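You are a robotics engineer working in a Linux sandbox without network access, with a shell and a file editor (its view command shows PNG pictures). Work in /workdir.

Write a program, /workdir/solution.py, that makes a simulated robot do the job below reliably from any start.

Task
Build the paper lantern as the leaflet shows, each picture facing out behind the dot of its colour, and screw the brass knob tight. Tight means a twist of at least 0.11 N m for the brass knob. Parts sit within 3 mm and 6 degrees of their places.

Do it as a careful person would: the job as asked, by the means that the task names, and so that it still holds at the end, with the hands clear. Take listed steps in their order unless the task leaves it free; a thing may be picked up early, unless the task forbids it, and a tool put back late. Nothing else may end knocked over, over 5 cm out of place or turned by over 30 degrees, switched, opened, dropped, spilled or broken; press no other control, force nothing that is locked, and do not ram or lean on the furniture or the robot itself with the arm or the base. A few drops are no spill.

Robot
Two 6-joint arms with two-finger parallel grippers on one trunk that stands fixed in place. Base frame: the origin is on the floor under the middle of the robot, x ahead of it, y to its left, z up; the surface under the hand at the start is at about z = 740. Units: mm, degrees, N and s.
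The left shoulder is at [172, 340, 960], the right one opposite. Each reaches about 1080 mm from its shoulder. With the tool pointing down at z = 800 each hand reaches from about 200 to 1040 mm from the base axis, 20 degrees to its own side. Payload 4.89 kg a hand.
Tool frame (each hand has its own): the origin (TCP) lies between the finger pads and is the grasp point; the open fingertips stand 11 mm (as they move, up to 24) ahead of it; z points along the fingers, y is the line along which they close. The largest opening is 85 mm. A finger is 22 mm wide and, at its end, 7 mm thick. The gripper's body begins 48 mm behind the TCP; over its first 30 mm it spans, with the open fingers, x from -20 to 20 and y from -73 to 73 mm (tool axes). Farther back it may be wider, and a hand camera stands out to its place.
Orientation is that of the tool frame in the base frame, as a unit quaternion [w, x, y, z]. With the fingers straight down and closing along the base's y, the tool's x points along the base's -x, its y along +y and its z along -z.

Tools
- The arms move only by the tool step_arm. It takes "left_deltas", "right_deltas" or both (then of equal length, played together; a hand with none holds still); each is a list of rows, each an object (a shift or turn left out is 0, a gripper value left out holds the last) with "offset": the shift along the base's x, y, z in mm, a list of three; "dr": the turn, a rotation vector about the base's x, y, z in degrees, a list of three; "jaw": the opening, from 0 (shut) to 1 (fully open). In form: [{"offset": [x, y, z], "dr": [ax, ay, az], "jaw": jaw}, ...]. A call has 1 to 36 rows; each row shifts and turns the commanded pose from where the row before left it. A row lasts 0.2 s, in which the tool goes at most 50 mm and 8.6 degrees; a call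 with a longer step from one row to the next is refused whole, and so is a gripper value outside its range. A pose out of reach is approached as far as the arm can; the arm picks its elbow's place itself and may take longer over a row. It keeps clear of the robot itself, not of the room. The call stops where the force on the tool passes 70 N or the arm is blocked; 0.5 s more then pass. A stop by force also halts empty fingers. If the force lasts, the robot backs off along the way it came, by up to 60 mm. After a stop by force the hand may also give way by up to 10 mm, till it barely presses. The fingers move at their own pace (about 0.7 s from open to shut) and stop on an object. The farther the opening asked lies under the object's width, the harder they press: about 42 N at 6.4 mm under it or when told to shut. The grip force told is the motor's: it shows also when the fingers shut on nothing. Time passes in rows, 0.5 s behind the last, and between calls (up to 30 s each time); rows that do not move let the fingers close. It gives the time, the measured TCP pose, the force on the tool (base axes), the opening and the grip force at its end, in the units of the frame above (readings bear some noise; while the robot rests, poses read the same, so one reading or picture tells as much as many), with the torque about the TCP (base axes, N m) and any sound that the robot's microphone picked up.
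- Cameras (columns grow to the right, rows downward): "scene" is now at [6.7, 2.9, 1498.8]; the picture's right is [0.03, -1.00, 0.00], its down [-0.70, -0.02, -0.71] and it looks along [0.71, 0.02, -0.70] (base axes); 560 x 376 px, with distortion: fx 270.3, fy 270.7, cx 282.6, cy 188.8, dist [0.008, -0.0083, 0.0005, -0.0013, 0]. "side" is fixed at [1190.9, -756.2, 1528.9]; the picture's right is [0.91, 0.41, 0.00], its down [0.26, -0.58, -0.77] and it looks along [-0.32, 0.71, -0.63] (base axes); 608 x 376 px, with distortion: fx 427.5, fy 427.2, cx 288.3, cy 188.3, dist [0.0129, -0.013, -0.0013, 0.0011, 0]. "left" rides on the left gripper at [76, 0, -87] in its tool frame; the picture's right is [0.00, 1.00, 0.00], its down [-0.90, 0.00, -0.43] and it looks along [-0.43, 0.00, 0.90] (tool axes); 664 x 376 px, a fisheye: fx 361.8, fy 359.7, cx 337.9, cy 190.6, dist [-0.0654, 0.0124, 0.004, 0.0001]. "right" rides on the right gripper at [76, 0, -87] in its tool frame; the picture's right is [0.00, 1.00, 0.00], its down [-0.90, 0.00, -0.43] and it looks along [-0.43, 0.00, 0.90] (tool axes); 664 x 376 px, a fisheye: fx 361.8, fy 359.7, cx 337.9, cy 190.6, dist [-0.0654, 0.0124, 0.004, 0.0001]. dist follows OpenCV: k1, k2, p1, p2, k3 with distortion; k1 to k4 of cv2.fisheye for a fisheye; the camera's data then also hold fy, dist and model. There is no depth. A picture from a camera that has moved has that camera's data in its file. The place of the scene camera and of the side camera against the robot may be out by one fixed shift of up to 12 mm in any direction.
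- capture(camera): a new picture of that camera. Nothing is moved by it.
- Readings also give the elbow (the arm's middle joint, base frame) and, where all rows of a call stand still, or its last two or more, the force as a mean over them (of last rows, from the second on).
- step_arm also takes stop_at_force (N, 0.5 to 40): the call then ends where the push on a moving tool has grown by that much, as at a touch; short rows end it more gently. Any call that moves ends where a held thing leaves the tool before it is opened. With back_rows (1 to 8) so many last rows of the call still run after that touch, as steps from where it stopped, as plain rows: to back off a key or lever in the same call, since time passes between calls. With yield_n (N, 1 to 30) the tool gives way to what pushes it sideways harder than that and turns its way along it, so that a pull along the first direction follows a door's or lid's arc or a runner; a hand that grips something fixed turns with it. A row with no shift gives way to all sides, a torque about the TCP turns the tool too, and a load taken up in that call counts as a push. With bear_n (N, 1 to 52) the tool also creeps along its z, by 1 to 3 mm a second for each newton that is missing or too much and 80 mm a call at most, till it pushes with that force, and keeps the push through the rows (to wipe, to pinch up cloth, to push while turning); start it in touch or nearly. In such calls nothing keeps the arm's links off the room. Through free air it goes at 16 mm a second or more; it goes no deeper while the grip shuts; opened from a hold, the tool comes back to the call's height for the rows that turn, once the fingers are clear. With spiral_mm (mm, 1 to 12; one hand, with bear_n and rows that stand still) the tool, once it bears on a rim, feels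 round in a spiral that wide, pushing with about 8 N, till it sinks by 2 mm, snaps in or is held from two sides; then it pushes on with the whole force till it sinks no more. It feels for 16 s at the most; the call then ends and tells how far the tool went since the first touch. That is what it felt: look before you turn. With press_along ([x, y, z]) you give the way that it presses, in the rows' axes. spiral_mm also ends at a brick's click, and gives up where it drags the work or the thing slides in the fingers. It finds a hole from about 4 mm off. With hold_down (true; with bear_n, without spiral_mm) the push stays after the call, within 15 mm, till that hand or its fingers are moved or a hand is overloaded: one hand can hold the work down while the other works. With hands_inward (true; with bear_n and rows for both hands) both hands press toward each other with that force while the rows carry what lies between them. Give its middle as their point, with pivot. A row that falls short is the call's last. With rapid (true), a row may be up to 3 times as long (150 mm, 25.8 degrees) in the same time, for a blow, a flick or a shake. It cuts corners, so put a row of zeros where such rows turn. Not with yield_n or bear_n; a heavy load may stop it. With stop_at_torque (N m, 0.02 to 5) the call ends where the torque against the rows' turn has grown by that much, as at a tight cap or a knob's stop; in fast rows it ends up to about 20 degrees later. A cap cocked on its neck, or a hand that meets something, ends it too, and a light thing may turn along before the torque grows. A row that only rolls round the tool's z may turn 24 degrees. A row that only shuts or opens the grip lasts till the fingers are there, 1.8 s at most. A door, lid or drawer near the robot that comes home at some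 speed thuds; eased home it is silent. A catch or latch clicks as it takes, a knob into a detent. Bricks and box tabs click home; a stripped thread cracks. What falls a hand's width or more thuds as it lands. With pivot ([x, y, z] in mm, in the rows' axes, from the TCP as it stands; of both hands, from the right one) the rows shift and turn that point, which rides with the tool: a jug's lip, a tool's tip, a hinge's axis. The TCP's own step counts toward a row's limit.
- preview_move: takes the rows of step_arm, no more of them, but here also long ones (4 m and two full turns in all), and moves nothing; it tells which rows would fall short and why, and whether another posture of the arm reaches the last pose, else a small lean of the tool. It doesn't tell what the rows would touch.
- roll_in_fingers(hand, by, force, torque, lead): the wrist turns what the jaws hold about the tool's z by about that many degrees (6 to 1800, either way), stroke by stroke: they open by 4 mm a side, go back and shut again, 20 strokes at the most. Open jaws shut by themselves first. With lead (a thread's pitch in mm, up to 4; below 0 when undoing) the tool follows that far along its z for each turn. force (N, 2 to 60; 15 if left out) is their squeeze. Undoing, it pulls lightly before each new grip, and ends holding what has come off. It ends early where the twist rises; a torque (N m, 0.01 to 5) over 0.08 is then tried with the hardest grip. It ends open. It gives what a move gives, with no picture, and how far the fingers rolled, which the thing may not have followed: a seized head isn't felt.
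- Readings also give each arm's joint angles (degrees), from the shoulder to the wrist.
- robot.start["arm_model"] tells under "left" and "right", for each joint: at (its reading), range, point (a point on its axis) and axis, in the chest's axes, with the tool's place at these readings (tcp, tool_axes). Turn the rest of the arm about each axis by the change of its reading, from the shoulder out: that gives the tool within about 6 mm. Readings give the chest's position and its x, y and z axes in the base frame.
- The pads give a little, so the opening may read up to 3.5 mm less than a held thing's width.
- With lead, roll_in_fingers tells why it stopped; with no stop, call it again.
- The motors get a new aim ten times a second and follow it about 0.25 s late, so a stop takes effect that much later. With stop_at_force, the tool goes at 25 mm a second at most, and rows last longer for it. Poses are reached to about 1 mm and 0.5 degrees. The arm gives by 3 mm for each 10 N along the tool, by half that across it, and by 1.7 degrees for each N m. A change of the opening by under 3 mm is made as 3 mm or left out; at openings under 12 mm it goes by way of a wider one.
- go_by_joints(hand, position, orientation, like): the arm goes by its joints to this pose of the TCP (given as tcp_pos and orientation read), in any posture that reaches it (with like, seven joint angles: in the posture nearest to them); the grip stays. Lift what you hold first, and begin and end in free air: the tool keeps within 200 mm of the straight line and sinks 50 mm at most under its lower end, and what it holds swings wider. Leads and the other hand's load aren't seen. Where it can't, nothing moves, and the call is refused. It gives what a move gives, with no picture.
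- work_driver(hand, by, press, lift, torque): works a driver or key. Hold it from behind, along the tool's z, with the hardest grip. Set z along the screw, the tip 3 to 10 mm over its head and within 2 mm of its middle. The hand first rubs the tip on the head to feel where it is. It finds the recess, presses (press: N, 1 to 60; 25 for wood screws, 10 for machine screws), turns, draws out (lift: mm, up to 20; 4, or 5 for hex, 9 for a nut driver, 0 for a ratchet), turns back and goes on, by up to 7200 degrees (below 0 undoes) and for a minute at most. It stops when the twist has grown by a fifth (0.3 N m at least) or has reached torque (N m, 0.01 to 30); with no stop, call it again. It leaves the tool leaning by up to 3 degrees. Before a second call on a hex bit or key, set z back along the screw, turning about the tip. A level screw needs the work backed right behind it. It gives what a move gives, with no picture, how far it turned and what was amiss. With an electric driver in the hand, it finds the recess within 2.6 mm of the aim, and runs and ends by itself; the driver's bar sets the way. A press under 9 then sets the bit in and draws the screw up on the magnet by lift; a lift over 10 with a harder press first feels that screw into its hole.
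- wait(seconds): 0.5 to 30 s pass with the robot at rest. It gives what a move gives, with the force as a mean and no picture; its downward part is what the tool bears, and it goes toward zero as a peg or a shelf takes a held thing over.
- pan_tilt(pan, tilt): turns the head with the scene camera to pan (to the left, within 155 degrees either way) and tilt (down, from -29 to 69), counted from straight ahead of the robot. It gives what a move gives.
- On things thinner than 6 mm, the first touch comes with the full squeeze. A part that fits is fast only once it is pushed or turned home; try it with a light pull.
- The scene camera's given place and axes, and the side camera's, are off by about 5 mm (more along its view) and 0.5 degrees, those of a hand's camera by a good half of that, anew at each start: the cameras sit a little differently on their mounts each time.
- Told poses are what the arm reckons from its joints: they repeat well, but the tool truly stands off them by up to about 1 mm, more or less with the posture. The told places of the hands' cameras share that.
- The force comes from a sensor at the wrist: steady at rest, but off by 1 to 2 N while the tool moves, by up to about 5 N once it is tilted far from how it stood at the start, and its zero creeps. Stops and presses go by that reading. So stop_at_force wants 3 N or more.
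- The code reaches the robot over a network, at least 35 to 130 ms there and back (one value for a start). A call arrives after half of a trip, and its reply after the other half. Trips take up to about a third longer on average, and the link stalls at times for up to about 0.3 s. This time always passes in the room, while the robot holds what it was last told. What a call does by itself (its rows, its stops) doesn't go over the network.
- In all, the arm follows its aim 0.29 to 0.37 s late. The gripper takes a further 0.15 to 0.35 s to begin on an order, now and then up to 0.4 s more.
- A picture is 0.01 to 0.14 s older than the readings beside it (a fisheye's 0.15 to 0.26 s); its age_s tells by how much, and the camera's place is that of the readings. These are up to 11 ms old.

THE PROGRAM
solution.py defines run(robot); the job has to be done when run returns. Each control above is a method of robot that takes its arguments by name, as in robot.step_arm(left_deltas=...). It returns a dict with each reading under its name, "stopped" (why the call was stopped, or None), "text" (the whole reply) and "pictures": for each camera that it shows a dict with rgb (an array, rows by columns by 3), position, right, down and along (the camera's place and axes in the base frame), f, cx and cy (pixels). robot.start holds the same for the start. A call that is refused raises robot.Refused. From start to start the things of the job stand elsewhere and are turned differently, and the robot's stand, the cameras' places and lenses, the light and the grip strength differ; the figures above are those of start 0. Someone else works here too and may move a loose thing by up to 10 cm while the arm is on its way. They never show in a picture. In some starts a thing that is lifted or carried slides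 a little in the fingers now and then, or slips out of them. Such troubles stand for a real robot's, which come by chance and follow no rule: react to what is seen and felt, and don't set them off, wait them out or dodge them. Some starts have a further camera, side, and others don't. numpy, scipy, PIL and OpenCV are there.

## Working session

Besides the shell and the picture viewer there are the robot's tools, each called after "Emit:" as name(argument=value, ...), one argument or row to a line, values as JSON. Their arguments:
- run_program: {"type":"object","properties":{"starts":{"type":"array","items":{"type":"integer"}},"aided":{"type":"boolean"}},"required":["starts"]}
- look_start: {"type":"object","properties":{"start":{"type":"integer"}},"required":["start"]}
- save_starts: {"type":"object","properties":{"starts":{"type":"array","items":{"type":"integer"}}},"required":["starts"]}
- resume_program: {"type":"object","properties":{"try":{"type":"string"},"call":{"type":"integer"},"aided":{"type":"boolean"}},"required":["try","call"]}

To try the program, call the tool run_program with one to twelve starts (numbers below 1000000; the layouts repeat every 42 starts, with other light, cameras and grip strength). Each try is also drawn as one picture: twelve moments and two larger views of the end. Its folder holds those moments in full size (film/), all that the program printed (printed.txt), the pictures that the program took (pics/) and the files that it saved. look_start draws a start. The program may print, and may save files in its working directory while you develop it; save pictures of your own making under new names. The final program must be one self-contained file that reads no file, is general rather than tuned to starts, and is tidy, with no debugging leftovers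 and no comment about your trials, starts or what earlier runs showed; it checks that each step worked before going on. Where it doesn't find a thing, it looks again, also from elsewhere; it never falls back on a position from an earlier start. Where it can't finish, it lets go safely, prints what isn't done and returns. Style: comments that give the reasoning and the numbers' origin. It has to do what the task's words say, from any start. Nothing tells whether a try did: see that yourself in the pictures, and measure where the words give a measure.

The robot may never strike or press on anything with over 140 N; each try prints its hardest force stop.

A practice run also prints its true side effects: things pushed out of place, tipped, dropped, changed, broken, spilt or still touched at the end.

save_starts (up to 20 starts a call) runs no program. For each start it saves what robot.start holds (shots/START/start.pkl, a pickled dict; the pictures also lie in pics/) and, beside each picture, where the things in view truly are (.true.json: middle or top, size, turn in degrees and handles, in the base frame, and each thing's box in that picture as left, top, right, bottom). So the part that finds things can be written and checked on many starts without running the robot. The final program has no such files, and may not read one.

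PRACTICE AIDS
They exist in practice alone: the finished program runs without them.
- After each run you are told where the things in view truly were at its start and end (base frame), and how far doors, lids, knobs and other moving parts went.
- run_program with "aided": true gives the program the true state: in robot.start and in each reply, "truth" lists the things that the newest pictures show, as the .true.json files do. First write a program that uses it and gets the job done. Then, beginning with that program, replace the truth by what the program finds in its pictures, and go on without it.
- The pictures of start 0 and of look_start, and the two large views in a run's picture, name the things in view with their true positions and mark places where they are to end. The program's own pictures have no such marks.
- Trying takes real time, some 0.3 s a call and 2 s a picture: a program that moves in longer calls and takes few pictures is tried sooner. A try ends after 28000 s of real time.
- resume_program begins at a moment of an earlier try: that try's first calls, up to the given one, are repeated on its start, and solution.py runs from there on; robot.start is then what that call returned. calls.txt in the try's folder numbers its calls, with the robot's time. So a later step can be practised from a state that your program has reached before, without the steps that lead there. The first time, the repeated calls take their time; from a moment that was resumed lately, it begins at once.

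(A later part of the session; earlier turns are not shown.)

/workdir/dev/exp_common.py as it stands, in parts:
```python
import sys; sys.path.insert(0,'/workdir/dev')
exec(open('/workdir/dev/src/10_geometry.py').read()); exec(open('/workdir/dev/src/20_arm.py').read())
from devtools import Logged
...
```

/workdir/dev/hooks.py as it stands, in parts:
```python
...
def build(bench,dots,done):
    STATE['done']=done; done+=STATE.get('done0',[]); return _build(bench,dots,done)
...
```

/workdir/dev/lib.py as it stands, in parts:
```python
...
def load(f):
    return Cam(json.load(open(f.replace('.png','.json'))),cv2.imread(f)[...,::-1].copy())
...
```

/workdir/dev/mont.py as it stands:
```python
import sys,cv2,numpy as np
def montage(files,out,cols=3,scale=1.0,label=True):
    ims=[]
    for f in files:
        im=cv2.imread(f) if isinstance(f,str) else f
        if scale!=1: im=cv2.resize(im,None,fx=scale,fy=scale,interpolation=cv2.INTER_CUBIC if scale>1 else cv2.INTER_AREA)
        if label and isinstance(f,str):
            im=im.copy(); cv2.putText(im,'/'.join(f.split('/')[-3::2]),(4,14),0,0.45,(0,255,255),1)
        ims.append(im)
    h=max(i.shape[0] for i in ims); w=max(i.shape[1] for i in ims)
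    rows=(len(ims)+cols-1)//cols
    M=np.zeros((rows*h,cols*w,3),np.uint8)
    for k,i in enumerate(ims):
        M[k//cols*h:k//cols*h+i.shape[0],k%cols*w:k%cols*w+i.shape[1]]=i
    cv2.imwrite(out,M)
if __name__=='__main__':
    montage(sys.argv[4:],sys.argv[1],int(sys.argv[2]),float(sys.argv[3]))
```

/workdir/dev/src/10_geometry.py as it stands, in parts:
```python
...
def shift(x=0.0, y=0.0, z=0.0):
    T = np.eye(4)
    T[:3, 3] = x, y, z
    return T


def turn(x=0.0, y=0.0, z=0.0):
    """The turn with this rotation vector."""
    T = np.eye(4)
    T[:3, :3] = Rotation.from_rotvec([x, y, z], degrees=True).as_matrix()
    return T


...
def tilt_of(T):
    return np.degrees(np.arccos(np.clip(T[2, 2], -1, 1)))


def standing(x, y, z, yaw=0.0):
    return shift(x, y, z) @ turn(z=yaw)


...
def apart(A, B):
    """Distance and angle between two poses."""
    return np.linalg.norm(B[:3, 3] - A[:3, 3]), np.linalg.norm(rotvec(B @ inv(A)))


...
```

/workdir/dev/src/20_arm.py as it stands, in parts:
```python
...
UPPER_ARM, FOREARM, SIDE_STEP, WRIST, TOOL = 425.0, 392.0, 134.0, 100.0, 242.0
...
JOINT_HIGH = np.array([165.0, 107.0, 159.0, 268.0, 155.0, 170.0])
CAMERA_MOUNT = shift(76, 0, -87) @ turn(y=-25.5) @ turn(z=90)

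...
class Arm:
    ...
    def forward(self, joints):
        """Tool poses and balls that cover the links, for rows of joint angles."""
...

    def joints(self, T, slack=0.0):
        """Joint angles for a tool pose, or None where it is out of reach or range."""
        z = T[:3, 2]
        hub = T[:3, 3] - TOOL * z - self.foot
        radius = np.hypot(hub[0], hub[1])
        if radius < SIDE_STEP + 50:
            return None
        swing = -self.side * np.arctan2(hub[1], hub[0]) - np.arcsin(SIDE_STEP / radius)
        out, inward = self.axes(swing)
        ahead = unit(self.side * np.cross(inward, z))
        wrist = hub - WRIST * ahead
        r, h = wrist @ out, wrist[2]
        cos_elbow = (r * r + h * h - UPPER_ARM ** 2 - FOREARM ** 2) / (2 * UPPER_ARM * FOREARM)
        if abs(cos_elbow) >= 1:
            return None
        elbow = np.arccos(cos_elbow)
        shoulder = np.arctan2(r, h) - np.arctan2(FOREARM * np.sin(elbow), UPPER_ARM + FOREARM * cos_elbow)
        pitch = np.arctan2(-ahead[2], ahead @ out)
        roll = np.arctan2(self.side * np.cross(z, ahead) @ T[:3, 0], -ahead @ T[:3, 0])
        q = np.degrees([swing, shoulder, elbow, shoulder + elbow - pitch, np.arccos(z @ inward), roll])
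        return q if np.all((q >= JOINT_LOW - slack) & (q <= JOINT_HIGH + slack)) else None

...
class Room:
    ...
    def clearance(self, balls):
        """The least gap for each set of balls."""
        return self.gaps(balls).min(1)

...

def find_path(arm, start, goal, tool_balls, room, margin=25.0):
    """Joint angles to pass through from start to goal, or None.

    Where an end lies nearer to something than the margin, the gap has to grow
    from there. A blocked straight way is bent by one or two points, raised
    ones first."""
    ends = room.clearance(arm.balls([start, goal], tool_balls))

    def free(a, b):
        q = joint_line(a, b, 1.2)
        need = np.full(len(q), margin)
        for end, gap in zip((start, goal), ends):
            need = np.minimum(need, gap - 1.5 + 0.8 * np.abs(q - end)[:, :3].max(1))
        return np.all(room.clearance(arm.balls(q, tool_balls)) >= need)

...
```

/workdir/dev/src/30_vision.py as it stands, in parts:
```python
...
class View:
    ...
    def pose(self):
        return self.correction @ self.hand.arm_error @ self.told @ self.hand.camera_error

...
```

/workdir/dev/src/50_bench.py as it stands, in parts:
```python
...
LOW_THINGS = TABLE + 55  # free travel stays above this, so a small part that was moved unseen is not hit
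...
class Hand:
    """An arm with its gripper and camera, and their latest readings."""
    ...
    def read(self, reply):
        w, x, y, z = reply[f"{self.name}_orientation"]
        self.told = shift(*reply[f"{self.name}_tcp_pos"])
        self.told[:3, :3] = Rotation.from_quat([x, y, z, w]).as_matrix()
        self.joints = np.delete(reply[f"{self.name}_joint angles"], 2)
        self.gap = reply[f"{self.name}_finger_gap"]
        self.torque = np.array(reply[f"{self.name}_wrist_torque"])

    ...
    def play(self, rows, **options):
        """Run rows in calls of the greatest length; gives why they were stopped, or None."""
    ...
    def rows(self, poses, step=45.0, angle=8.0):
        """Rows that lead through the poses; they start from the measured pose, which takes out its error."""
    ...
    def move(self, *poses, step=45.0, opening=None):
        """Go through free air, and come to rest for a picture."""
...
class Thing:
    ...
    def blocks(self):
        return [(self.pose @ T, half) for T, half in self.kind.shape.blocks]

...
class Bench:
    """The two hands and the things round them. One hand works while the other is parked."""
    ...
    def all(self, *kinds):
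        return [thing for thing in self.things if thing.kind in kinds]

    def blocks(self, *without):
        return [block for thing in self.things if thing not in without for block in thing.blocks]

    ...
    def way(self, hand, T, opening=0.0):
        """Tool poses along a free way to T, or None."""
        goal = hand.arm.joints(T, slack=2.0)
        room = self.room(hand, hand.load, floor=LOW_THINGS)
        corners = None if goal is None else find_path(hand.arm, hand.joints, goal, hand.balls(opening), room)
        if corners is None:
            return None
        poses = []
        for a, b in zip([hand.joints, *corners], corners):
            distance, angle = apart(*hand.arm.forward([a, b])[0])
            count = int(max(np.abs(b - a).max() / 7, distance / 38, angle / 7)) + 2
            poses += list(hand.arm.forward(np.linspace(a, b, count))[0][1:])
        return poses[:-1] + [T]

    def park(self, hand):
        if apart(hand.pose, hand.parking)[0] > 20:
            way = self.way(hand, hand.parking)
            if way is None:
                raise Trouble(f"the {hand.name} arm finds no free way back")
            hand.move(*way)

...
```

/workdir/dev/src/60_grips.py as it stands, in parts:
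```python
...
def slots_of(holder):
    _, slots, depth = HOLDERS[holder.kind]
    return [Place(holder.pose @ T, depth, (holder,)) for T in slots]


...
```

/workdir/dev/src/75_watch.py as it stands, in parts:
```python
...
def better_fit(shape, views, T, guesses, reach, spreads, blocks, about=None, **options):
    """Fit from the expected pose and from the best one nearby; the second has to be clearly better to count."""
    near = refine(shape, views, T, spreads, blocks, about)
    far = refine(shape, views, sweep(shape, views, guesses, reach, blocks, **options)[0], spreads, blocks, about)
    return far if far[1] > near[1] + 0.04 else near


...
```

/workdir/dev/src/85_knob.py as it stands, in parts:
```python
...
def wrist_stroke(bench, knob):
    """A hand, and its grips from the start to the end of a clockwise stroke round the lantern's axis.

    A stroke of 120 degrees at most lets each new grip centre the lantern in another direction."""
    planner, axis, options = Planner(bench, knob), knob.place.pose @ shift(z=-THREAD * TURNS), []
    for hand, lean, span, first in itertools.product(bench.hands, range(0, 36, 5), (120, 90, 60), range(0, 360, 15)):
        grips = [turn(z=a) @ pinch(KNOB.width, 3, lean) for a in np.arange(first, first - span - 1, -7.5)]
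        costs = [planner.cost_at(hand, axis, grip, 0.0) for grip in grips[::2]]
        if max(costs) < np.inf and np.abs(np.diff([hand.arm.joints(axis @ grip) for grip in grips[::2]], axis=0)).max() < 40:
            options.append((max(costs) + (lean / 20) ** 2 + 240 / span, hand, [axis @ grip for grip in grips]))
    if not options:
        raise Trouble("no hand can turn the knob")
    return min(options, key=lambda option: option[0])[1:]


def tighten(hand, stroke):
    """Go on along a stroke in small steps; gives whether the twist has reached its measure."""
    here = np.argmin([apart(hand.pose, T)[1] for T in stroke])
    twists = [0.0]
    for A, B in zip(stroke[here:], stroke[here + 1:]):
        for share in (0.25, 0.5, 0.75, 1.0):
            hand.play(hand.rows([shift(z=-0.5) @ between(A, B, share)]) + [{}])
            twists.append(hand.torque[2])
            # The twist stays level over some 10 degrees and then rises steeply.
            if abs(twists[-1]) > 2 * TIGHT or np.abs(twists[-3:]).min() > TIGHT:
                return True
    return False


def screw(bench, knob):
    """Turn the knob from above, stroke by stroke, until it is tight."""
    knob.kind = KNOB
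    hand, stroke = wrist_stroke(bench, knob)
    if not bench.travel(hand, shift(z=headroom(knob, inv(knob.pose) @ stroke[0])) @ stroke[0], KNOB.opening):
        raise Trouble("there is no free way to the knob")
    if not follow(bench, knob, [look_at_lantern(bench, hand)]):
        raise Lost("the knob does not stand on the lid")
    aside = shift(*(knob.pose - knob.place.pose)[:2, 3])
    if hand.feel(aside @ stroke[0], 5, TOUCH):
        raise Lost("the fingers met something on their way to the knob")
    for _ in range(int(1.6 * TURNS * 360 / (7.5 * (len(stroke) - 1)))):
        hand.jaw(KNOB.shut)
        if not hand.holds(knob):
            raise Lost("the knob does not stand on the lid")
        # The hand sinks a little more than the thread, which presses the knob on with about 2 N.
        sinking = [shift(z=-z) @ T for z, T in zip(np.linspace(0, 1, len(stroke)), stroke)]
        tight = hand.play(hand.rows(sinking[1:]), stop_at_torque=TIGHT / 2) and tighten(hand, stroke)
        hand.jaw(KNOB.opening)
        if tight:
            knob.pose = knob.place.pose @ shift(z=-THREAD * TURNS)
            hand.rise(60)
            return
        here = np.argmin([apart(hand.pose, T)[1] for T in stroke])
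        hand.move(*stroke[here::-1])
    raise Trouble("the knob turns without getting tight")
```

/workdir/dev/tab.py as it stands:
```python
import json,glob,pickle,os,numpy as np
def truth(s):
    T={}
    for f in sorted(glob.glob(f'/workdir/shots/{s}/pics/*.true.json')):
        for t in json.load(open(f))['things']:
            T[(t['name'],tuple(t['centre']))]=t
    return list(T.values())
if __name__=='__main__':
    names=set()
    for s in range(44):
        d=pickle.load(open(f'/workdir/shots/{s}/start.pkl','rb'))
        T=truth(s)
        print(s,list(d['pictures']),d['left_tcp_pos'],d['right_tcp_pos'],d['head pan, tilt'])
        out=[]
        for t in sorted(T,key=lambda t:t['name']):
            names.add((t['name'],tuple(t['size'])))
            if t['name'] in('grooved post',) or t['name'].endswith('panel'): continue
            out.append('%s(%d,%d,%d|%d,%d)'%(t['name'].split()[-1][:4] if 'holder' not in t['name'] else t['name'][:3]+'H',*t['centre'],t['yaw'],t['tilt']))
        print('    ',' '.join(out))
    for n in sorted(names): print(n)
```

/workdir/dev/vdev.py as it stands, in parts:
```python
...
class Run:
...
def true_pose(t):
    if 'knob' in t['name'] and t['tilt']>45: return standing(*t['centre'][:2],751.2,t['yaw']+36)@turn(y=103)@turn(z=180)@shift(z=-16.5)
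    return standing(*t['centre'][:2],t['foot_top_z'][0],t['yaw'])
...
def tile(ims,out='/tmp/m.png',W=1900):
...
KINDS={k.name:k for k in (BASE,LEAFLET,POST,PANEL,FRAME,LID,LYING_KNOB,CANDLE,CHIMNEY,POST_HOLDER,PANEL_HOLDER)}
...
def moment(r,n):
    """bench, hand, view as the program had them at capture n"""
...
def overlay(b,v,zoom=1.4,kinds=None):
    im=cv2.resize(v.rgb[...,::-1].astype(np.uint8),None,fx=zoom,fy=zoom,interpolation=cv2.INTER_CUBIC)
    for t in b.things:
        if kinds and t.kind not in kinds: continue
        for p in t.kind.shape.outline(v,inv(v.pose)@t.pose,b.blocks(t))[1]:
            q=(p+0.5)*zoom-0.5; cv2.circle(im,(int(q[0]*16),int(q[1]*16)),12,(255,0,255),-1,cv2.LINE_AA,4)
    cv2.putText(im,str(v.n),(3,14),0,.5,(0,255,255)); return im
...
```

```bash
cd /workdir && python3 - <<'E'
import re
def sub(f,a,b):
    s=open(f).read(); assert s.count(a)==1,(f,a,s.count(a)); open(f,'w').write(s.replace(a,b))
f='dev/src/20_arm.py'
sub(f,'CAMERA_MOUNT = shift','MARGIN = 25.0  # kept free round a travelling arm, which cuts its corners\nCAMERA_MOUNT = shift')
sub(f,'''def find_path(arm, start, goal, tool_balls, room, margin=25.0):''','''def way_up(arm, T, tool_balls, room):
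    """Joint angles along the line straight up from a pose, for as long as that gains room up to the margin."""
    heights = np.arange(0, 81, 10)
    line = list(itertools.takewhile(lambda q: q is not None, (arm.joints(shift(z=z) @ T, 2.0) for z in heights)))
    if not line:
        return []
    gaps = np.minimum(room.clearance(arm.balls(line, tool_balls)), MARGIN)
    return line[:np.argmax(gaps - 0.1 * heights[:len(line)]) + 1]


def find_path(arm, start, goal, tool_balls, room):''')
sub(f,'np.full(len(q), margin)','np.full(len(q), MARGIN)')
f='dev/src/50_bench.py'
sub(f,'''        """Tool poses along a free way to T, or None."""
        goal = hand.arm.joints(T, slack=2.0)
        room = self.room(hand, hand.load, floor=LOW_THINGS)
        corners = None if goal is None else find_path(hand.arm, hand.joints, goal, hand.balls(opening), room)
        if corners is None:
            return None
        poses = []
        for a, b in zip([hand.joints, *corners], corners):
            distance, angle = apart(*hand.arm.forward([a, b])[0])
            count = int(max(np.abs(b - a).max() / 7, distance / 38, angle / 7)) + 2
''','''        """Tool poses along a free way to T, or None. It leaves and enters tight spots from straight above."""
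        room, balls = self.room(hand, hand.load, floor=LOW_THINGS), hand.balls(opening)
        up = way_up(hand.arm, hand.pose, balls, room) or [hand.joints]
        down = way_up(hand.arm, T, balls, room)[::-1]
        across = find_path(hand.arm, up[-1], down[0], balls, room) if down else None
        if across is None:
            return None
        corners, poses = up + across + down[1:], []
        for a, b in zip(corners, corners[1:]):
            distance, angle = apart(*hand.arm.forward([a, b])[0])
            count = int(max(np.abs(b - a).max() / 7, distance / 38, angle / 7)) + 2
''')
sub(f,'''            poses += list(hand.arm.forward(np.linspace(a, b, count))[0][1:])
        return poses[:-1] + [T]''','''            poses += list(hand.arm.forward(np.linspace(a, b, count))[0][1:])
        return poses[:-1] + [T]''')
f='dev/src/85_knob.py'
sub(f,'''    A stroke of 120 degrees at most lets each new grip centre the lantern in another direction."""''','''    No stroke is near a half turn, so each new grip centres the wobbly lantern in another direction."""''')
sub(f,'range(0, 36, 5), (120, 90, 60), range','range(0, 36, 5), (270, 120, 90, 60), range')
sub(f,'options.append((max(costs) + (lean / 20) ** 2 + 240 / span,','options.append((max(costs) / 3 + lean / 10 + 240 / span,')
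sub(f,'for A, B in zip(stroke[here:], stroke[here + 1:]):','for A, B in zip(stroke[here:here + 4], stroke[here + 1:]):')
sub(f,'''        hand.move(*stroke[here::-1])
''','''        if np.allclose(stroke[0][:3, 2], -UP):
            # Only the last joint turns, so the way back may be quick.
            hand.play(hand.rows(stroke[:here + 1:3][::-1], angle=25) + [{}], rapid=True)
            here = 0
        hand.move(*stroke[here::-1])
''')
E
cat > /tmp/t1.py <<'E'
exec(open('/workdir/dev/vdev.py').read())
for run,n in (('022_start1',175),('022_start52',107),('022_start52',90-1)):
    r=Run(run); b,h,v=moment(r,n); c=b.all(CANDLE)[0]
    print(run,n,better_fit(c.kind.shape,[v],c.place.pose,[c.place.pose],5,[1.5,1.5,.5,.5,.5,1.5],b.blocks(c))[1])
tile([overlay(b,v,1.4) for run,n in (('022_start1',175),('022_start52',107)) for b,h,v in [moment(Run(run),n)]])
E
python3 /tmp/t1.py; cat dev/t_plan.py
```

```text
022_start1 175 0.3936924289765476
022_start52 107 0.5142390407026095
022_start52 89 0.755017712665712
exec(open('/workdir/dev/vdev.py').read())
from tab import truth
import json
class FR: pass
BASES=json.load(open('/workdir/dev/bases.json'))
def world(s):
    fr=FR(); fr.start=pickle.load(open(f'/workdir/shots/{s}/start.pkl','rb')); b=Bench(fr)
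    for t in truth(s):
        for k,K in KINDS.items():
            if t['name'].endswith(k) and 'holder' not in k and k!='base': b.things.append(Thing(K,true_pose(t),t['name']))
    P=np.array([t.pose[:3,3] for t in b.all(POST)]); d=np.linalg.svd(P-P.mean(0))[2][0]
    b.things.append(Thing(POST_HOLDER,standing(*P.mean(0)[:2],TABLE,np.degrees(np.arctan2(d[1],d[0]))-90)))
    for t in b.all(PANEL):
        if 'red' in t.name or 'green' in t.name: b.things.append(Thing(PANEL_HOLDER,t.pose@shift(54,0,-6)))
    x,y=BASES[str(s)]; B=standing(x,y,TABLE,90 if P[0,1]>y else -90); b.things.append(Thing(BASE,B))
    if not b.all(LEAFLET): b.things.append(Thing(LEAFLET,B@shift(0,360,0)))
    b.walls=[(B@shift(k*780,0,0),np.array([100,900,900]),False) for k in (1,-1)]
    for h in b.hands: h.pose=h.parking; h.joints=h.arm.joints(h.pose); h.gap=85
    return b,B
def tell(p):
    return '--' if p.hand is None else '%s%d(%.0f)'%(p.hand.name[0],round(np.degrees(np.arcsin(-p.grip[2,0]))),p.cost)
if __name__=='__main__':
    for s in (map(int,sys.argv[1:]) if sys.argv[1:] else range(42)):
        b,B=world(s); out=[]; t0=time.time()
        sockets=sorted([B@q@shift(-48,-48,7) for q in QUARTERS],key=lambda T:-T[0,3])
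        sides={c:B@turn(z=a)@shift(0,-48,17.7) for c,a in (('green',180),('purple',270),('red',90),('yellow',0))}
        ghost=[Thing(POST,S) for S in sockets]+[Thing(PANEL,S) for S in sides.values()]
        late=[(FRAME,B@shift(z=128),9),(LID,B@shift(z=132),7),(LYING_KNOB,B@shift(z=163),4)]
        for K,S,e in late:
            t=b.all(K)[0]; p=choose(b,t,S,e,list(ghost))
            if p.hand and apart(p.goal,S)[0]>5: out.append('[%s %s]'%(K.name,tell(p))); t.pose=p.goal
            ghost.append(Thing(K,S))
        def do(t,S,entry):
            o=[]
            for k in range(3):
                p=choose(b,t,S,entry); o.append(tell(p)); t.pose=S if p.hand is None else p.goal
                if apart(t.pose,S)[0]<5: break
            out.append('>'.join(o))
        do(b.all(CANDLE)[0],B@shift(z=18),8); do(b.all(CHIMNEY)[0],B@shift(z=18),8); out.append('|')
        posts=b.all(POST)
        for S in sockets:
            t=min(posts,key=lambda t:Planner(b,t).plan(t.pose,[S],11).cost); do(t,S,11); posts.remove(t)
        out.append('|')
        for c,S in sides.items(): do([t for t in b.all(PANEL) if c in t.name][0],S,120)
        out.append('|')
        for K,S,e in late: do(b.all(K)[0],S,e)
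        print(s,'%d,%d'%tuple(B[:2,3]),' '.join(out),'%.0fs'%(time.time()-t0),flush=True)
```

View /tmp/m.png

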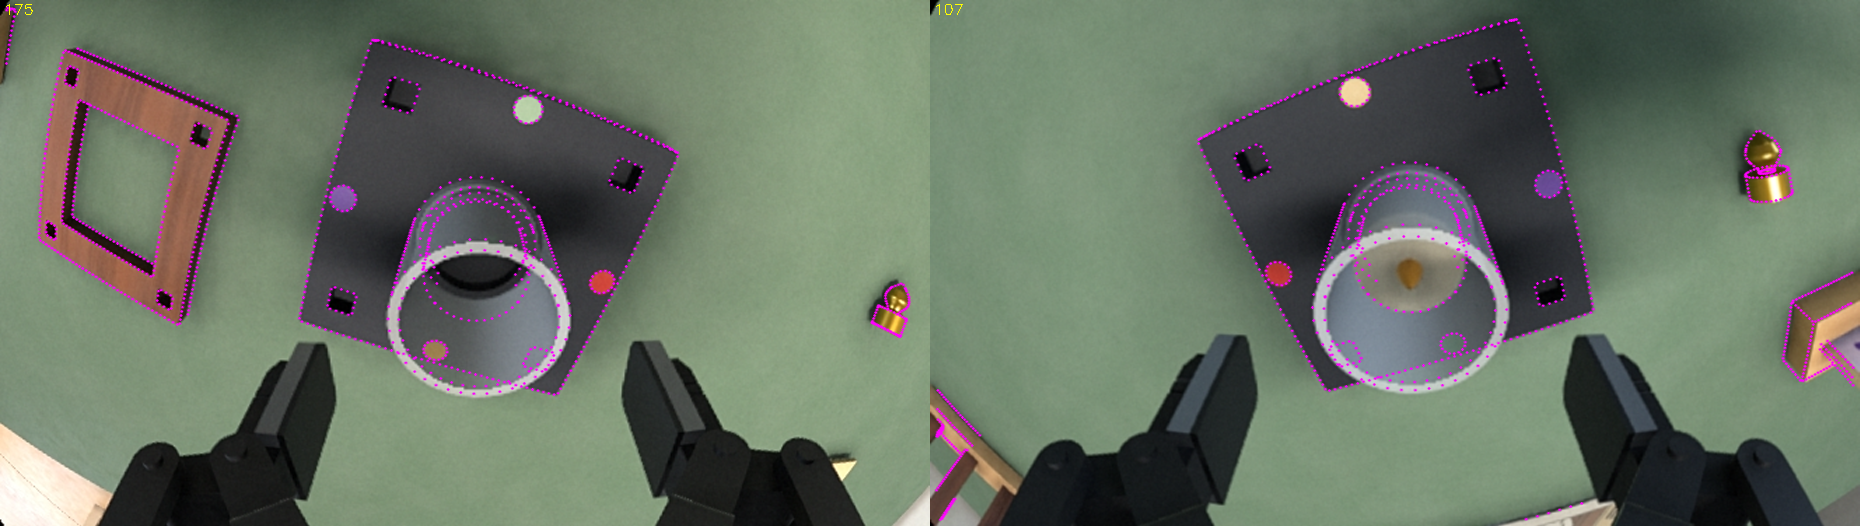

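```bash
cd /workdir && cat > dev/t_plan.py <<'E'
"""Dry run of the whole build on true layouts: no pictures, no physics; checks reach, paths and gaps."""
exec(open('/workdir/dev/vdev.py').read())
from tab import truth
import json
class FR:
    class Refused(Exception): pass
BASES=json.load(open('/workdir/dev/bases.json'))
def world(s):
    fr=FR(); fr.start=pickle.load(open(f'/workdir/shots/{s}/start.pkl','rb')); b=Bench(fr); T=truth(s)
    P=np.array([t['centre'] for t in T if t['name'].endswith('post')]); d=np.linalg.svd(P-P.mean(0))[2][0]
    x,y=BASES[str(s)]; B=standing(x,y,TABLE,90 if P[0,1]>y else -90); b.things.append(Thing(BASE,B))
    H=Thing(POST_HOLDER,standing(*P.mean(0)[:2],TABLE,np.degrees(np.arctan2(d[1],d[0]))-90)); b.things.append(H); holders=[H]
    for t in T:
        if t['name'].endswith('panel') and t['name'].split()[0] in('red','green'):
            holders.append(Thing(PANEL_HOLDER,true_pose(t)@shift(54,0,-6))); holders[-1].pose[2,3]=TABLE; b.things.append(holders[-1])
    slots=[p for h in holders for p in slots_of(h)]
    for t in T:
        for k,K in KINDS.items():
            if t['name'].endswith(k) and 'holder' not in k and k!='base':
                th=Thing(K,true_pose(t)); b.things.append(th)
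                if K in (POST,PANEL): th.place=min(slots,key=lambda p:apart(p.pose,th.pose)[0])._replace(pose=th.pose)
                if K is PANEL: th.name=t['name'].split()[0]+' panel'
    if not b.all(LEAFLET): b.things.append(Thing(LEAFLET,B@shift(0,360,0)))
    b.walls=[(B@shift(k*780,0,0),np.array([100,900,900]),False) for k in (1,-1)]
    for h in b.hands: h.told=h.parking; h.joints=h.arm.joints(h.pose); h.gap=85
    dots={c:turn(z=a-90) for c,a in (('green',180),('purple',270),('red',90),('yellow',0))}
    return b,dots
OUT=[]; ST=dict(rows=0)
def play(s,rows,**o):
    b=ST['b']; ST['rows']+=len(rows)+5
    for r in rows:
        T=s.told.copy(); T=turn(*r.get('dr',(0,0,0)))@T; T[:3,3]=s.told[:3,3]+r.get('offset',np.zeros(3))
        lim=3 if o.get('rapid') else 1
        assert np.linalg.norm(r.get('offset',0))<=50*lim and np.linalg.norm(r.get('dr',0))<=8.6*lim,r
        q=s.arm.joints(T,4.5)
        if q is None: OUT.append('!!range'); q=s.joints
        if np.abs(q-s.joints).max()>30: OUT.append('!!jump')
        s.told,s.joints=T,q
        if 'jaw' in r: s.gap=max(r['jaw']*OPEN,ST['w'])
        if s.load: s.load.pose=s.pose@inv(s.grip)
        if ST.get('trav'):
            g=b.room(s,s.load).gaps(s.arm.balls(q,s.balls()))[0].min()
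            if np.linalg.norm(r.get('offset',np.zeros(3))[:2])>3: ST['gap']=min(ST['gap'],g)
    if o.get('stop_at_torque'):
        ST['turned']+=sum(np.linalg.norm(r['dr']) for r in rows)
        if ST['turned']>2160: s.torque=np.array([0,0,.2]); return 'torque'
def feel(s,T,step,force):
    T=T.copy(); hit=False
    if s.load and ST.get('goal') is not None:
        low=ST['goal'][2,3]-(T@inv(s.grip))[2,3]
        if low>0: T[2,3]+=low; hit=True
    s.play(s.rows([T],step,2.0)); return hit
Hand.play=play; Hand.feel=feel; Hand.look=lambda s:None
confirm=measure_grip=look_at_lantern=lambda *a:None
follow=lambda *a:True
def wrap(n,pre=None,post=None,owner=None):
    f=getattr(owner,n) if owner else globals()[n]
    def g(*a,**k):
        if pre: pre(*a,**k)
        r=f(*a,**k)
        if post: post(r,*a,**k)
        return r
    setattr(owner,n,g) if owner else globals().update({n:g})
wrap('take',lambda b,t,p:(ST.update(w=t.kind.width,goal=None),OUT.append('%s:%s%d%s'%(t.name[:2],p.hand.name[0],round(np.degrees(np.arcsin(-p.grip[2,0]))),'' if p.place.entry and p.place.pose[2,3]>TABLE+7.5 or t.kind is POST and p.place.supports[0].kind is BASE else '*'))))
wrap('put',lambda b,h,p,g:ST.update(goal=g))
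wrap('wrist_stroke',None,lambda r,*a:(ST.update(w=24.8),OUT.append('screw:%s%d/%d'%(r[0].name[0],round(180-tilt_of(r[1][0])),7.5*(len(r[1])-1)))))
wrap('travel',lambda *a:ST.update(trav=1),lambda *a:ST.update(trav=0),Bench)
def recover(b,h,t,trouble,o): raise trouble
if __name__=='__main__':
    for s in (map(int,sys.argv[1:]) if sys.argv[1:] else range(42)):
        b,dots=world(s); OUT.clear(); t0=time.time(); ST.update(b=b,rows=0,gap=99,turned=0,w=0)
        try: build(b,dots,[]); [b.park(h) for h in b.hands]
        except Trouble as e: OUT.append('!!'+str(e))
        print(s,'%d,%d'%tuple(b.things[0].pose[:2,3]),' '.join(OUT),'gap %.0f rows %d %.0fs'%(ST['gap'],ST['rows'],time.time()-t0),flush=True)
E
export OMP_NUM_THREADS=1 OPENBLAS_NUM_THREADS=1; (python3 dev/t_plan.py $(seq 0 20) > /tmp/p1.txt 2>&1 &) ; python3 dev/t_plan.py $(seq 21 41) > /tmp/p2.txt 2>&1; sleep 20; cat /tmp/p1.txt /tmp/p2.txt | cut -c1-220
```

```text
0 850,0 ca:l0 ch:l5 po:l20 po:l10 po:l0 po:l0 gr:r0 pu:r5 re:r15 ye:r35 fr:r25 li:l5 kn:l-68 screw:l10/120 !!the knob turns without getting tight gap 23 rows 3954 8s
1 750,-50 kn:l-77* ca:l5 ch:l0 po:l10 po:l0 po:l0 po:l0 gr:r0 pu:r0 re:r0 ye:r0 fr:r5 li:l0 kn:l-68 screw:l0/270 !!the knob turns without getting tight gap 24 rows 3419 13s
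2 700,50 ca:l0 ch:r0 po:l0 po:l0 po:l0 po:l0 gr:r0 pu:r0 re:l0 ye:l0 fr:r5 li:r-5 kn:l-78 screw:r0/270 !!the knob turns without getting tight gap 24 rows 3457 11s
3 750,-100 kn:l-77* ca:l0 ch:l0 po:r0 po:l0 po:l0 po:l5 gr:r0 pu:r0 re:r0 ye:r0 fr:r5 li:r0 kn:l-68 screw:l0/270 !!the knob turns without getting tight gap 24 rows 3516 13s
4 750,0 ca:r0 ch:l0 po:l0 po:l0 po:l5 po:l0 gr:r0 pu:r0 re:r0 ye:r0 fr:r5 li:l5 kn:l-68 screw:l0/270 !!the knob turns without getting tight gap 20 rows 3322 11s
5 800,50 ca:r0 ch:l0 po:l5 po:l0 po:l0 po:l0 gr:r5 pu:r0 re:r10 ye:r20 fr:r5 li:l0 kn:r-78 screw:l0/270 !!the knob turns without getting tight gap 21 rows 3429 10s
6 750,-100 ca:l0 ch:l10 po:r5 po:l5 po:l0 po:l0 gr:r0 pu:r0 re:r0 ye:r0 fr:r5 li:l0 kn:l-68 screw:l0/270 !!the knob turns without getting tight gap 24 rows 3389 12s
7 750,-100 ca:l0 ch:l0 po:l15 po:l0 po:l0 po:l0 gr:r0 pu:r0 re:r0 ye:r0 fr:r5 li:r0 kn:l-73 screw:l0/270 !!the knob turns without getting tight gap 21 rows 3266 10s
8 800,-100 ca:l10 !!range !!range !!range !!range ch:l5 po:l25 po:l10 po:l0 po:l-5 gr:r0 pu:r0 re:r0 ye:r0 fr:r5 li:l10 kn:l-68 screw:r0/270 !!the knob turns without getting tight gap 21 rows 3362 10s
9 800,-100 ca:l15 ch:l5 po:l25 po:l15 po:l5 po:l5 gr:r0 pu:r0 re:r0 ye:r0 fr:r5 li:r0 kn:l-73 screw:r0/270 !!the knob turns without getting tight gap 23 rows 3343 12s
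10 650,0 kn:l-77* ca:l0 ch:r0 po:r0 po:r0 po:r0 po:r5 gr:l0 pu:l0 re:l0 ye:l0 fr:l5 li:l0 kn:l-68 screw:l0/270 !!the knob turns without getting tight gap 21 rows 3441 14s
11 850,0 kn:l-77* ca:l5 ch:l5 po:l20 po:l10 po:l0 po:l0 gr:r0 pu:r5 re:r15 ye:r35 fr:r5 li:l5 kn:l-68 screw:l10/120 !!the knob turns without getting tight gap 23 rows 4104 13s
12 850,-50 fr:r35* ca:r0 ch:l25 po:l25 po:l15 po:l0 po:l10 gr:r0 pu:r0 re:r10 ye:r25 fr:l5 li:l10 kn:r-68 screw:r0/270 !!the knob turns without getting tight gap 20 rows 3619 17s
13 850,0 kn:l-62* ca:r0 ch:l5 po:l20 po:l20 po:l0 po:l0 gr:r0 pu:r5 re:r15 ye:r35 fr:r10 li:l5 kn:r-68 screw:l10/120 !!the knob turns without getting tight gap 20 rows 4288 14s
14 700,-50 ca:l5 ch:l0 po:l0 po:l0 po:l0 po:l0 gr:r0 pu:r0 re:r0 ye:r0 fr:r5 li:l0 kn:l-68 screw:l0/270 !!the knob turns without getting tight gap 23 rows 3263 11s
15 800,-50 ca:l0 ch:l0 po:l15 po:l10 po:l0 po:l0 gr:r0 pu:r0 re:r0 ye:r5 fr:r5 li:r0 kn:l-78 screw:r0/270 !!the knob turns without getting tight gap 20 rows 3314 12s
16 750,-100 kn:l-77* ca:l0 ch:l10 po:l15 po:l0 po:l0 po:l0 gr:r0 pu:r0 re:r0 ye:r0 fr:r5 li:l0 kn:l-68 screw:l0/270 !!the knob turns without getting tight gap 18 rows 3422 13s
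17 800,-50 ca:l0 ch:l0 po:l15 po:l10 po:l0 po:l0 gr:r0 pu:r0 re:r0 ye:r5 fr:r5 li:r0 kn:l-68 screw:r0/270 !!the knob turns without getting tight gap 24 rows 3297 11s
18 850,0 kn:l-77* ca:r0 ch:l5 po:l20 po:l10 po:l0 po:l0 gr:r0 pu:r5 re:r15 ye:r35 fr:r20 li:l5 kn:l-68 screw:l10/120 !!the knob turns without getting tight gap 21 rows 4173 12s
19 800,-50 ca:l35 ch:l0 po:r5 po:l10 po:l0 po:l0 gr:r0 pu:r0 re:r0 ye:r5 fr:r5 li:l10 kn:r-68 screw:r0/270 !!the knob turns without getting tight gap 24 rows 3422 11s
20 750,-50 kn:r-77* ca:r0 ch:r0 po:l10 po:l0 po:l0 po:l0 gr:r0 pu:r0 re:r0 ye:r0 fr:r5 li:l0 kn:r-68 screw:l0/270 !!the knob turns without getting tight gap 24 rows 3520 13s
21 800,-100 ca:l5 ch:r0 po:l25 !!range po:l15 po:l0 po:l5 gr:r0 pu:r0 re:r0 ye:r0 fr:r5 li:r5 kn:l-78 screw:r0/270 !!the knob turns without getting tight gap 24 rows 3417 10s
22 750,0 ca:l5 ch:l0 po:l0 po:l0 po:l0 po:l0 gr:r0 pu:r0 re:r0 ye:r0 fr:r5 li:l0 kn:l-68 screw:l0/270 !!the knob turns without getting tight gap 24 rows 3246 10s
23 800,50 ca:l0 ch:l0 po:l5 po:l0 po:l5 po:l0 gr:r5 pu:r0 re:l15 ye:r20 fr:r5 li:l0 kn:l-68 screw:l0/270 !!the knob turns without getting tight gap 23 rows 3386 10s
24 700,-50 kn:r-77* ca:l0 ch:l5 po:l0 po:l0 po:l0 po:l0 gr:r0 pu:r0 re:r0 ye:r0 fr:r5 li:r0 kn:r-68 screw:l0/270 !!the knob turns without getting tight gap 22 rows 3480 12s
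25 800,-50 ca:l0 ch:l0 po:l15 po:l10 po:l0 po:l0 gr:r0 pu:r0 re:r0 ye:r5 fr:r5 li:l5 kn:l-83 screw:r0/270 !!the knob turns without getting tight gap 19 rows 3321 11s
26 850,50 ca:l0 ch:l25 po:l15 po:l10 po:l0 po:l0 gr:r10 pu:r10 re:r20 ye:r40 fr:r5 li:l0 kn:l-68 screw:l0/270 !!the knob turns without getting tight gap 10 rows 3288 9s
27 850,50 kn:r-77* ca:l5 ch:l15 po:l15 po:l10 po:l5 po:l0 gr:r10 pu:r10 re:l10 ye:l40 fr:r5 li:l5 kn:r-68 screw:l0/270 !!the knob turns without getting tight gap 24 rows 3623 12s
28 800,0 ca:l0 ch:r0 po:l10 po:l0 po:l0 po:l0 gr:r0 pu:r0 re:r5 ye:r15 fr:r5 li:l15 kn:l-68 screw:l0/270 !!the knob turns without getting tight gap 24 rows 3343 10s
29 850,-50 ca:l5 ch:l40 po:l25 po:l15 po:l0 po:l10 gr:r0 pu:r0 re:r10 ye:r25 fr:r5 li:l15 kn:l-83 screw:r0/270 !!the knob turns without getting tight gap 19 rows 3336 9s
30 800,0 kn:l-77* ca:r0 ch:l0 po:l10 po:l0 po:l0 po:l0 gr:r0 pu:r0 re:r5 ye:r15 fr:r15 li:l20 kn:l-68 screw:l0/270 !!the knob turns without getting tight gap 23 rows 3516 13s
31 850,0 kn:l-77* ca:r5 ch:l5 po:l20 po:l20 po:l0 po:l5 gr:r0 pu:r5 re:l5 ye:r30 fr:l5 li:l5 kn:l-68 screw:l10/120 !!the knob turns without getting tight gap 9 rows 4274 15s
32 850,0 ca:l5 ch:r5 po:l20 po:l20 po:l0 po:l0 gr:r5 pu:r5 re:l15 ye:r30 fr:r5 li:r5 kn:l-68 screw:l10/120 !!the knob turns without getting tight gap 9 rows 4099 11s
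33 800,-50 kn:l-82* ca:r0 ch:l0 po:l15 po:l10 po:l0 po:l0 gr:r0 pu:r0 re:r0 ye:r5 fr:r5 li:l5 kn:l-68 screw:r0/270 !!the knob turns without getting tight gap 22 rows 3562 15s
34 700,-100 kn:r-77* ca:l0 !!range !!range !!range !!range ch:l0 po:r5 po:l0 po:l5 po:l5 gr:r0 pu:r0 re:r0 ye:r0 fr:r5 li:l0 kn:r-68 screw:l0/270 !!the knob turns without getting tight gap 24 rows 3683 15s
35 900,-50 ca:r45 ch:l15 po:l15 po:r15 po:l25 po:l5 po:l20 gr:r10 pu:r10 re:r20 ye:r0* ye:r55 fr:r5 li:l20 kn:l-68 screw:r20/120 !!the knob turns without getting tight gap 19 rows 4448 20s
36 700,50 kn:r-77* ca:l0 ch:l0 po:l0 po:l0 po:l0 po:l0 gr:r0 pu:r0 re:l0 ye:r0 fr:r5 li:l0 kn:l-68 screw:r0/270 !!the knob turns without getting tight gap 23 rows 3591 14s
37 800,50 li:l25* ca:l0 ch:l10 po:l5 po:l0 po:l0 po:l0 gr:r5 pu:r0 re:l0 ye:l20 fr:r5 li:l0 kn:l-68 screw:l0/270 !!the knob turns without getting tight gap 19 rows 3552 13s
38 750,0 kn:l-77* ca:l0 ch:l0 po:l0 po:l0 po:l0 po:l0 gr:r0 pu:r0 re:l5 ye:r0 fr:r5 li:l0 kn:l-68 screw:l0/270 !!the knob turns without getting tight gap 23 rows 3484 13s
39 800,-100 ca:r5 ch:l20 !!range !!range !!range !!range !!range !!range !!range !!range !!range !!range !!jump po:r20 po:l15 po:l0 po:l5 gr:r0 pu:r0 re:r0 ye:r0 fr:r20 li:l15 !!range kn:l-68 screw:r0/270 !!the knob turn
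40 900,-100 kn:l-77* ca:r5 ch:r15 po:l15 !!range !!range !!range !!range !!range !!range !!range !!range po:r15 po:l35 po:l10 po:l25 gr:r0 pu:r5 re:r15 ye:r0* ye:r45 fr:r30 li:r5 kn:l-68 screw:r10/120 !!the knob turns wi
41 700,-50 ca:l5 ch:r0 po:l5 po:l0 po:l0 po:l0 gr:r0 pu:r0 re:l5 ye:r0 fr:r5 li:l0 kn:l-68 screw:l0/270 !!the knob turns without getting tight gap 24 rows 3422 12s
```

```bash
cd /workdir && python3 - <<'E'
s=open('dev/t_plan.py').read()
s=s.replace("""    if o.get('stop_at_torque'):
        ST['turned']+=sum(np.linalg.norm(r['dr']) for r in rows)
        if ST['turned']>2160: s.torque=np.array([0,0,.2]); return 'torque'
""","""        if o.get('stop_at_torque'):
            ST['turned']+=np.linalg.norm(r['dr'])
            if ST['turned']>2160: s.torque=np.array([0,0,.2]); return 'torque'
""").replace("if q is None: OUT.append('!!range'); q=s.joints","if q is None: OUT.append('!!range%s'%np.round(s.arm.joints(T,999) if s.arm.joints(T,999) is not None else s.joints*1000)); q=s.joints")
open('dev/t_plan.py','w').write(s)
E
export OMP_NUM_THREADS=1 OPENBLAS_NUM_THREADS=1; (python3 dev/t_plan.py 8 21 34 > /tmp/p1.txt 2>&1 &) ; python3 dev/t_plan.py 39 40 > /tmp/p2.txt 2>&1; sleep 5; cat /tmp/p1.txt /tmp/p2.txt | cut -c1-1000
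```

```text
8 800,-100 ca:l10 !!range[-31854. -50637. 116069.  65432.  90000. -31854.] !!range[-31854. -50637. 116069.  65432.  90000. -31854.] !!range[-31854. -50637. 116069.  65432.  90000. -31854.] !!range[-31854. -50637. 116069.  65432.  90000. -31854.] ch:l5 po:l25 po:l10 po:l0 po:l-5 gr:r0 pu:r0 re:r0 ye:r0 fr:r5 li:l10 kn:l-68 screw:r0/270 gap 21 rows 3157 12s
21 800,-100 ca:l5 ch:r0 po:l25 !!range[-31854. -49737. 116069.  66332.  90000. -31854.] po:l15 po:l0 po:l5 gr:r0 pu:r0 re:r0 ye:r0 fr:r5 li:r5 kn:l-78 screw:r0/270 gap 24 rows 3212 13s
39 800,-100 ca:r5 ch:l20 !!range[-31854. -46237. 116069.  69832.  90000. -31854.] !!range[-31854. -46237. 116069.  69832.  90000. -31854.] !!range[-31854. -46237. 116069.  69832.  90000. -31854.] !!range[-31854. -46237. 116069.  69832.  90000. -31854.] !!range[-31854. -46237. 116069.  69832.  90000. -31854.] !!range[-31854. -46237. 116069.  69832.  90000. -31854.] !!range[-31854. -46237. 116069.  69832.  90000. -31854.] !!range[-31854. -46237. 116069.  69832.  90000. -31854.] !!range[-31854. -46237. 116069.  69832.  90000. -31854.] !!range[-31854. -46237. 116069.  69832.  90000. -31854.] !!jump po:r20 po:l15 po:l0 po:l5 gr:r0 pu:r0 re:r0 ye:r0 fr:r20 li:l15 !!range[-31854. -49737. 116069.  66332.  90000. -31854.] kn:l-68 screw:r0/270 gap 23 rows 3327 14s
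40 900,-100 kn:l-77* ca:r5 ch:r15 po:l15 !!range[-31854. -46237. 116069.  69832.  90000. -31854.] !!range[-31854. -46237. 116069.  69832.  90000. -31854.] !!range[-31854. -46237. 116069.  69832.  90000. -31854.] !!range[-31854. -46237. 116069.  69832.  90000. -31854.] !!range[-31854. -46237. 116069.  69832.  90000. -31854.] !!range[-31854. -46237. 116069.  69832.  90000. -31854.] !!range[-31854. -46237. 116069.  69832.  90000. -31854.] !!range[-31854. -46237. 116069.  69832.  90000. -31854.] po:r15 po:l35 po:l10 po:l25 gr:r0 pu:r5 re:r15 ye:r0* ye:r45 fr:r30 li:r5 kn:l-68 screw:r10/120 gap 1 rows 4235 19s
```

```bash
cd /workdir && python3 - <<'E'
def sub(f,a,b):
    s=open(f).read(); assert s.count(a)==1,(f,a,s.count(a)); open(f,'w').write(s.replace(a,b))
f='dev/src/20_arm.py'
sub(f,'''    def joints(self, T, slack=0.0):
        """Joint angles for a tool pose, or None where it is out of reach or range."""
        z = T[:3, 2]
        hub = T[:3, 3] - TOOL * z - self.foot
        radius = np.hypot(hub[0], hub[1])
        if radius < SIDE_STEP + 50:
            return None
''','''    def hub(self, T):
        """The wrist's last joint as seen from the arm's foot, and its distance from the first axis."""
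        hub = T[..., :3, 3] - TOOL * T[..., :3, 2] - self.foot
        return hub, np.hypot(hub[..., 0], hub[..., 1])

    def joints(self, T, slack=0.0):
        """Joint angles for a tool pose, or None where it is out of reach or range."""
        z, (hub, radius) = T[:3, 2], self.hub(T)
        if radius < NEAREST:
            return None
''')
sub(f,'CAMERA_MOUNT = shift','NEAREST = SIDE_STEP + 50  # nearer to the first axis, the arm would swing wildly\nCAMERA_MOUNT = shift')
sub(f,'''        return np.all(room.clearance(arm.balls(q, tool_balls)) >= need)''','''        return (arm.hub(arm.forward(q)[0])[1].min() >= NEAREST
                and np.all(room.clearance(arm.balls(q, tool_balls)) >= need))''')
E
export OMP_NUM_THREADS=1 OPENBLAS_NUM_THREADS=1; (python3 dev/t_plan.py 8 21 34 26 31 > /tmp/p1.txt 2>&1 &) ; python3 dev/t_plan.py 39 40 32 35 > /tmp/p2.txt 2>&1; sleep 5; cat /tmp/p1.txt /tmp/p2.txt | cut -c1-400
```

```text
8 800,-100 ca:l10 ch:l5 po:l25 po:l10 po:l0 po:l-5 gr:r0 pu:r0 re:r0 ye:r0 fr:r5 li:l10 kn:l-68 screw:r0/270 gap 21 rows 3144 12s
21 800,-100 ca:l5 ch:r0 po:l25 po:l15 po:l0 po:l5 gr:r0 pu:r0 re:r0 ye:r0 fr:r5 li:r5 kn:l-78 screw:r0/270 gap 24 rows 3203 12s
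34 700,-100 kn:r-77* ca:l0 ch:l0 po:r5 po:l0 po:l5 po:l5 gr:r0 pu:r0 re:r0 ye:r0 fr:r5 li:l0 kn:r-68 screw:l0/270 gap 24 rows 3472 15s
26 850,50 ca:l0 ch:l25 po:l15 po:l10 po:l0 po:l0 gr:r10 pu:r10 re:r20 ye:r40 fr:r5 li:l0 kn:l-68 screw:l0/270 gap 10 rows 3087 10s
31 850,0 kn:l-77* ca:r5 ch:l5 po:l20 po:l20 po:l0 po:l5 gr:r0 pu:r5 re:l5 ye:r30 fr:l5 li:l5 kn:l-68 screw:l10/120 gap 9 rows 3805 13s
39 800,-100 ca:r5 ch:l20 po:r20 po:l15 po:l0 po:l5 gr:r0 pu:r0 re:r0 ye:r0 fr:r20 li:l15 kn:l-68 screw:r0/270 gap 24 rows 3303 14s
40 900,-100 kn:l-77* ca:r5 ch:r15 po:l15 po:r15 po:l35 po:l10 po:l25 gr:r0 pu:r5 re:r15 ye:r0* ye:r45 fr:r30 li:r5 kn:l-68 screw:r10/120 gap 1 rows 4226 20s
32 850,0 ca:l5 ch:r5 po:l20 po:l20 po:l0 po:l0 gr:r5 pu:r5 re:l15 ye:r30 fr:r5 li:r5 kn:l-68 screw:l10/120 gap 9 rows 3630 12s
35 900,-50 ca:r45 ch:l15 po:l15 po:r15 po:l25 po:l5 po:l20 gr:r10 pu:r10 re:r20 ye:r0* ye:r55 fr:r5 li:l20 kn:l-68 screw:r20/120 gap 19 rows 3978 18s
```

```bash
cd /workdir && python3 - <<'E'
def sub(f,a,b):
    s=open(f).read(); assert s.count(a)==1,(f,a,s.count(a)); open(f,'w').write(s.replace(a,b))
s=open('dev/t_plan.py').read()
s=s.replace("""            g=b.room(s,s.load).gaps(s.arm.balls(q,s.balls()))[0].min()
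            if np.linalg.norm(r.get('offset',np.zeros(3))[:2])>3: ST['gap']=min(ST['gap'],g)""","""            B=s.arm.balls(q,s.balls()); G=b.room(s,s.load).gaps(B)[0]; g=G.min()
            if np.linalg.norm(r.get('offset',np.zeros(3))[:2])>3:
                ST['gap']=min(ST['gap'],g)
                if g<12: OUT.append('<%d:%.0f@%s>'%(G.argmin(),g,np.round(B[0,G.argmin()])))""")
open('dev/t_plan.py','w').write(s)
E
export OMP_NUM_THREADS=1 OPENBLAS_NUM_THREADS=1; (python3 dev/t_plan.py 26 31 > /tmp/p1.txt 2>&1 &) ; python3 dev/t_plan.py 40 32  > /tmp/p2.txt 2>&1; sleep 1; cat /tmp/p1.txt /tmp/p2.txt | cut -c1-900
```

```text
26 850,50 ca:l0 ch:l25 po:l15 po:l10 po:l0 po:l0 gr:r10 pu:r10 re:r20 ye:r40 <31:11@[ 715. -577. 1127.   42.]> <31:10@[ 722. -578. 1092.   42.]> <31:11@[ 714. -577. 1137.   42.]> fr:r5 li:l0 kn:l-68 screw:l0/270 gap 10 rows 3087 11s
31 850,0 kn:l-77* ca:r5 ch:l5 po:l20 po:l20 po:l0 po:l5 gr:r0 pu:r5 re:l5 ye:r30 <108:9@[898.  40. 888.   2.]> fr:l5 li:l5 kn:l-68 screw:l10/120 gap 9 rows 3805 15s
40 900,-100 kn:l-77* ca:r5 ch:r15 po:l15 po:r15 po:l35 po:l10 po:l25 gr:r0 pu:r5 re:r15 ye:r0* ye:r45 <108:1@[948. -60. 878.   2.]> fr:r30 li:r5 kn:l-68 screw:r10/120 gap 1 rows 4226 20s
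32 850,0 ca:l5 ch:r5 po:l20 po:l20 po:l0 po:l0 gr:r5 pu:r5 re:l15 ye:r30 <108:9@[898.  40. 888.   2.]> fr:r5 li:r5 kn:l-68 screw:l10/120 gap 9 rows 3630 11s
```

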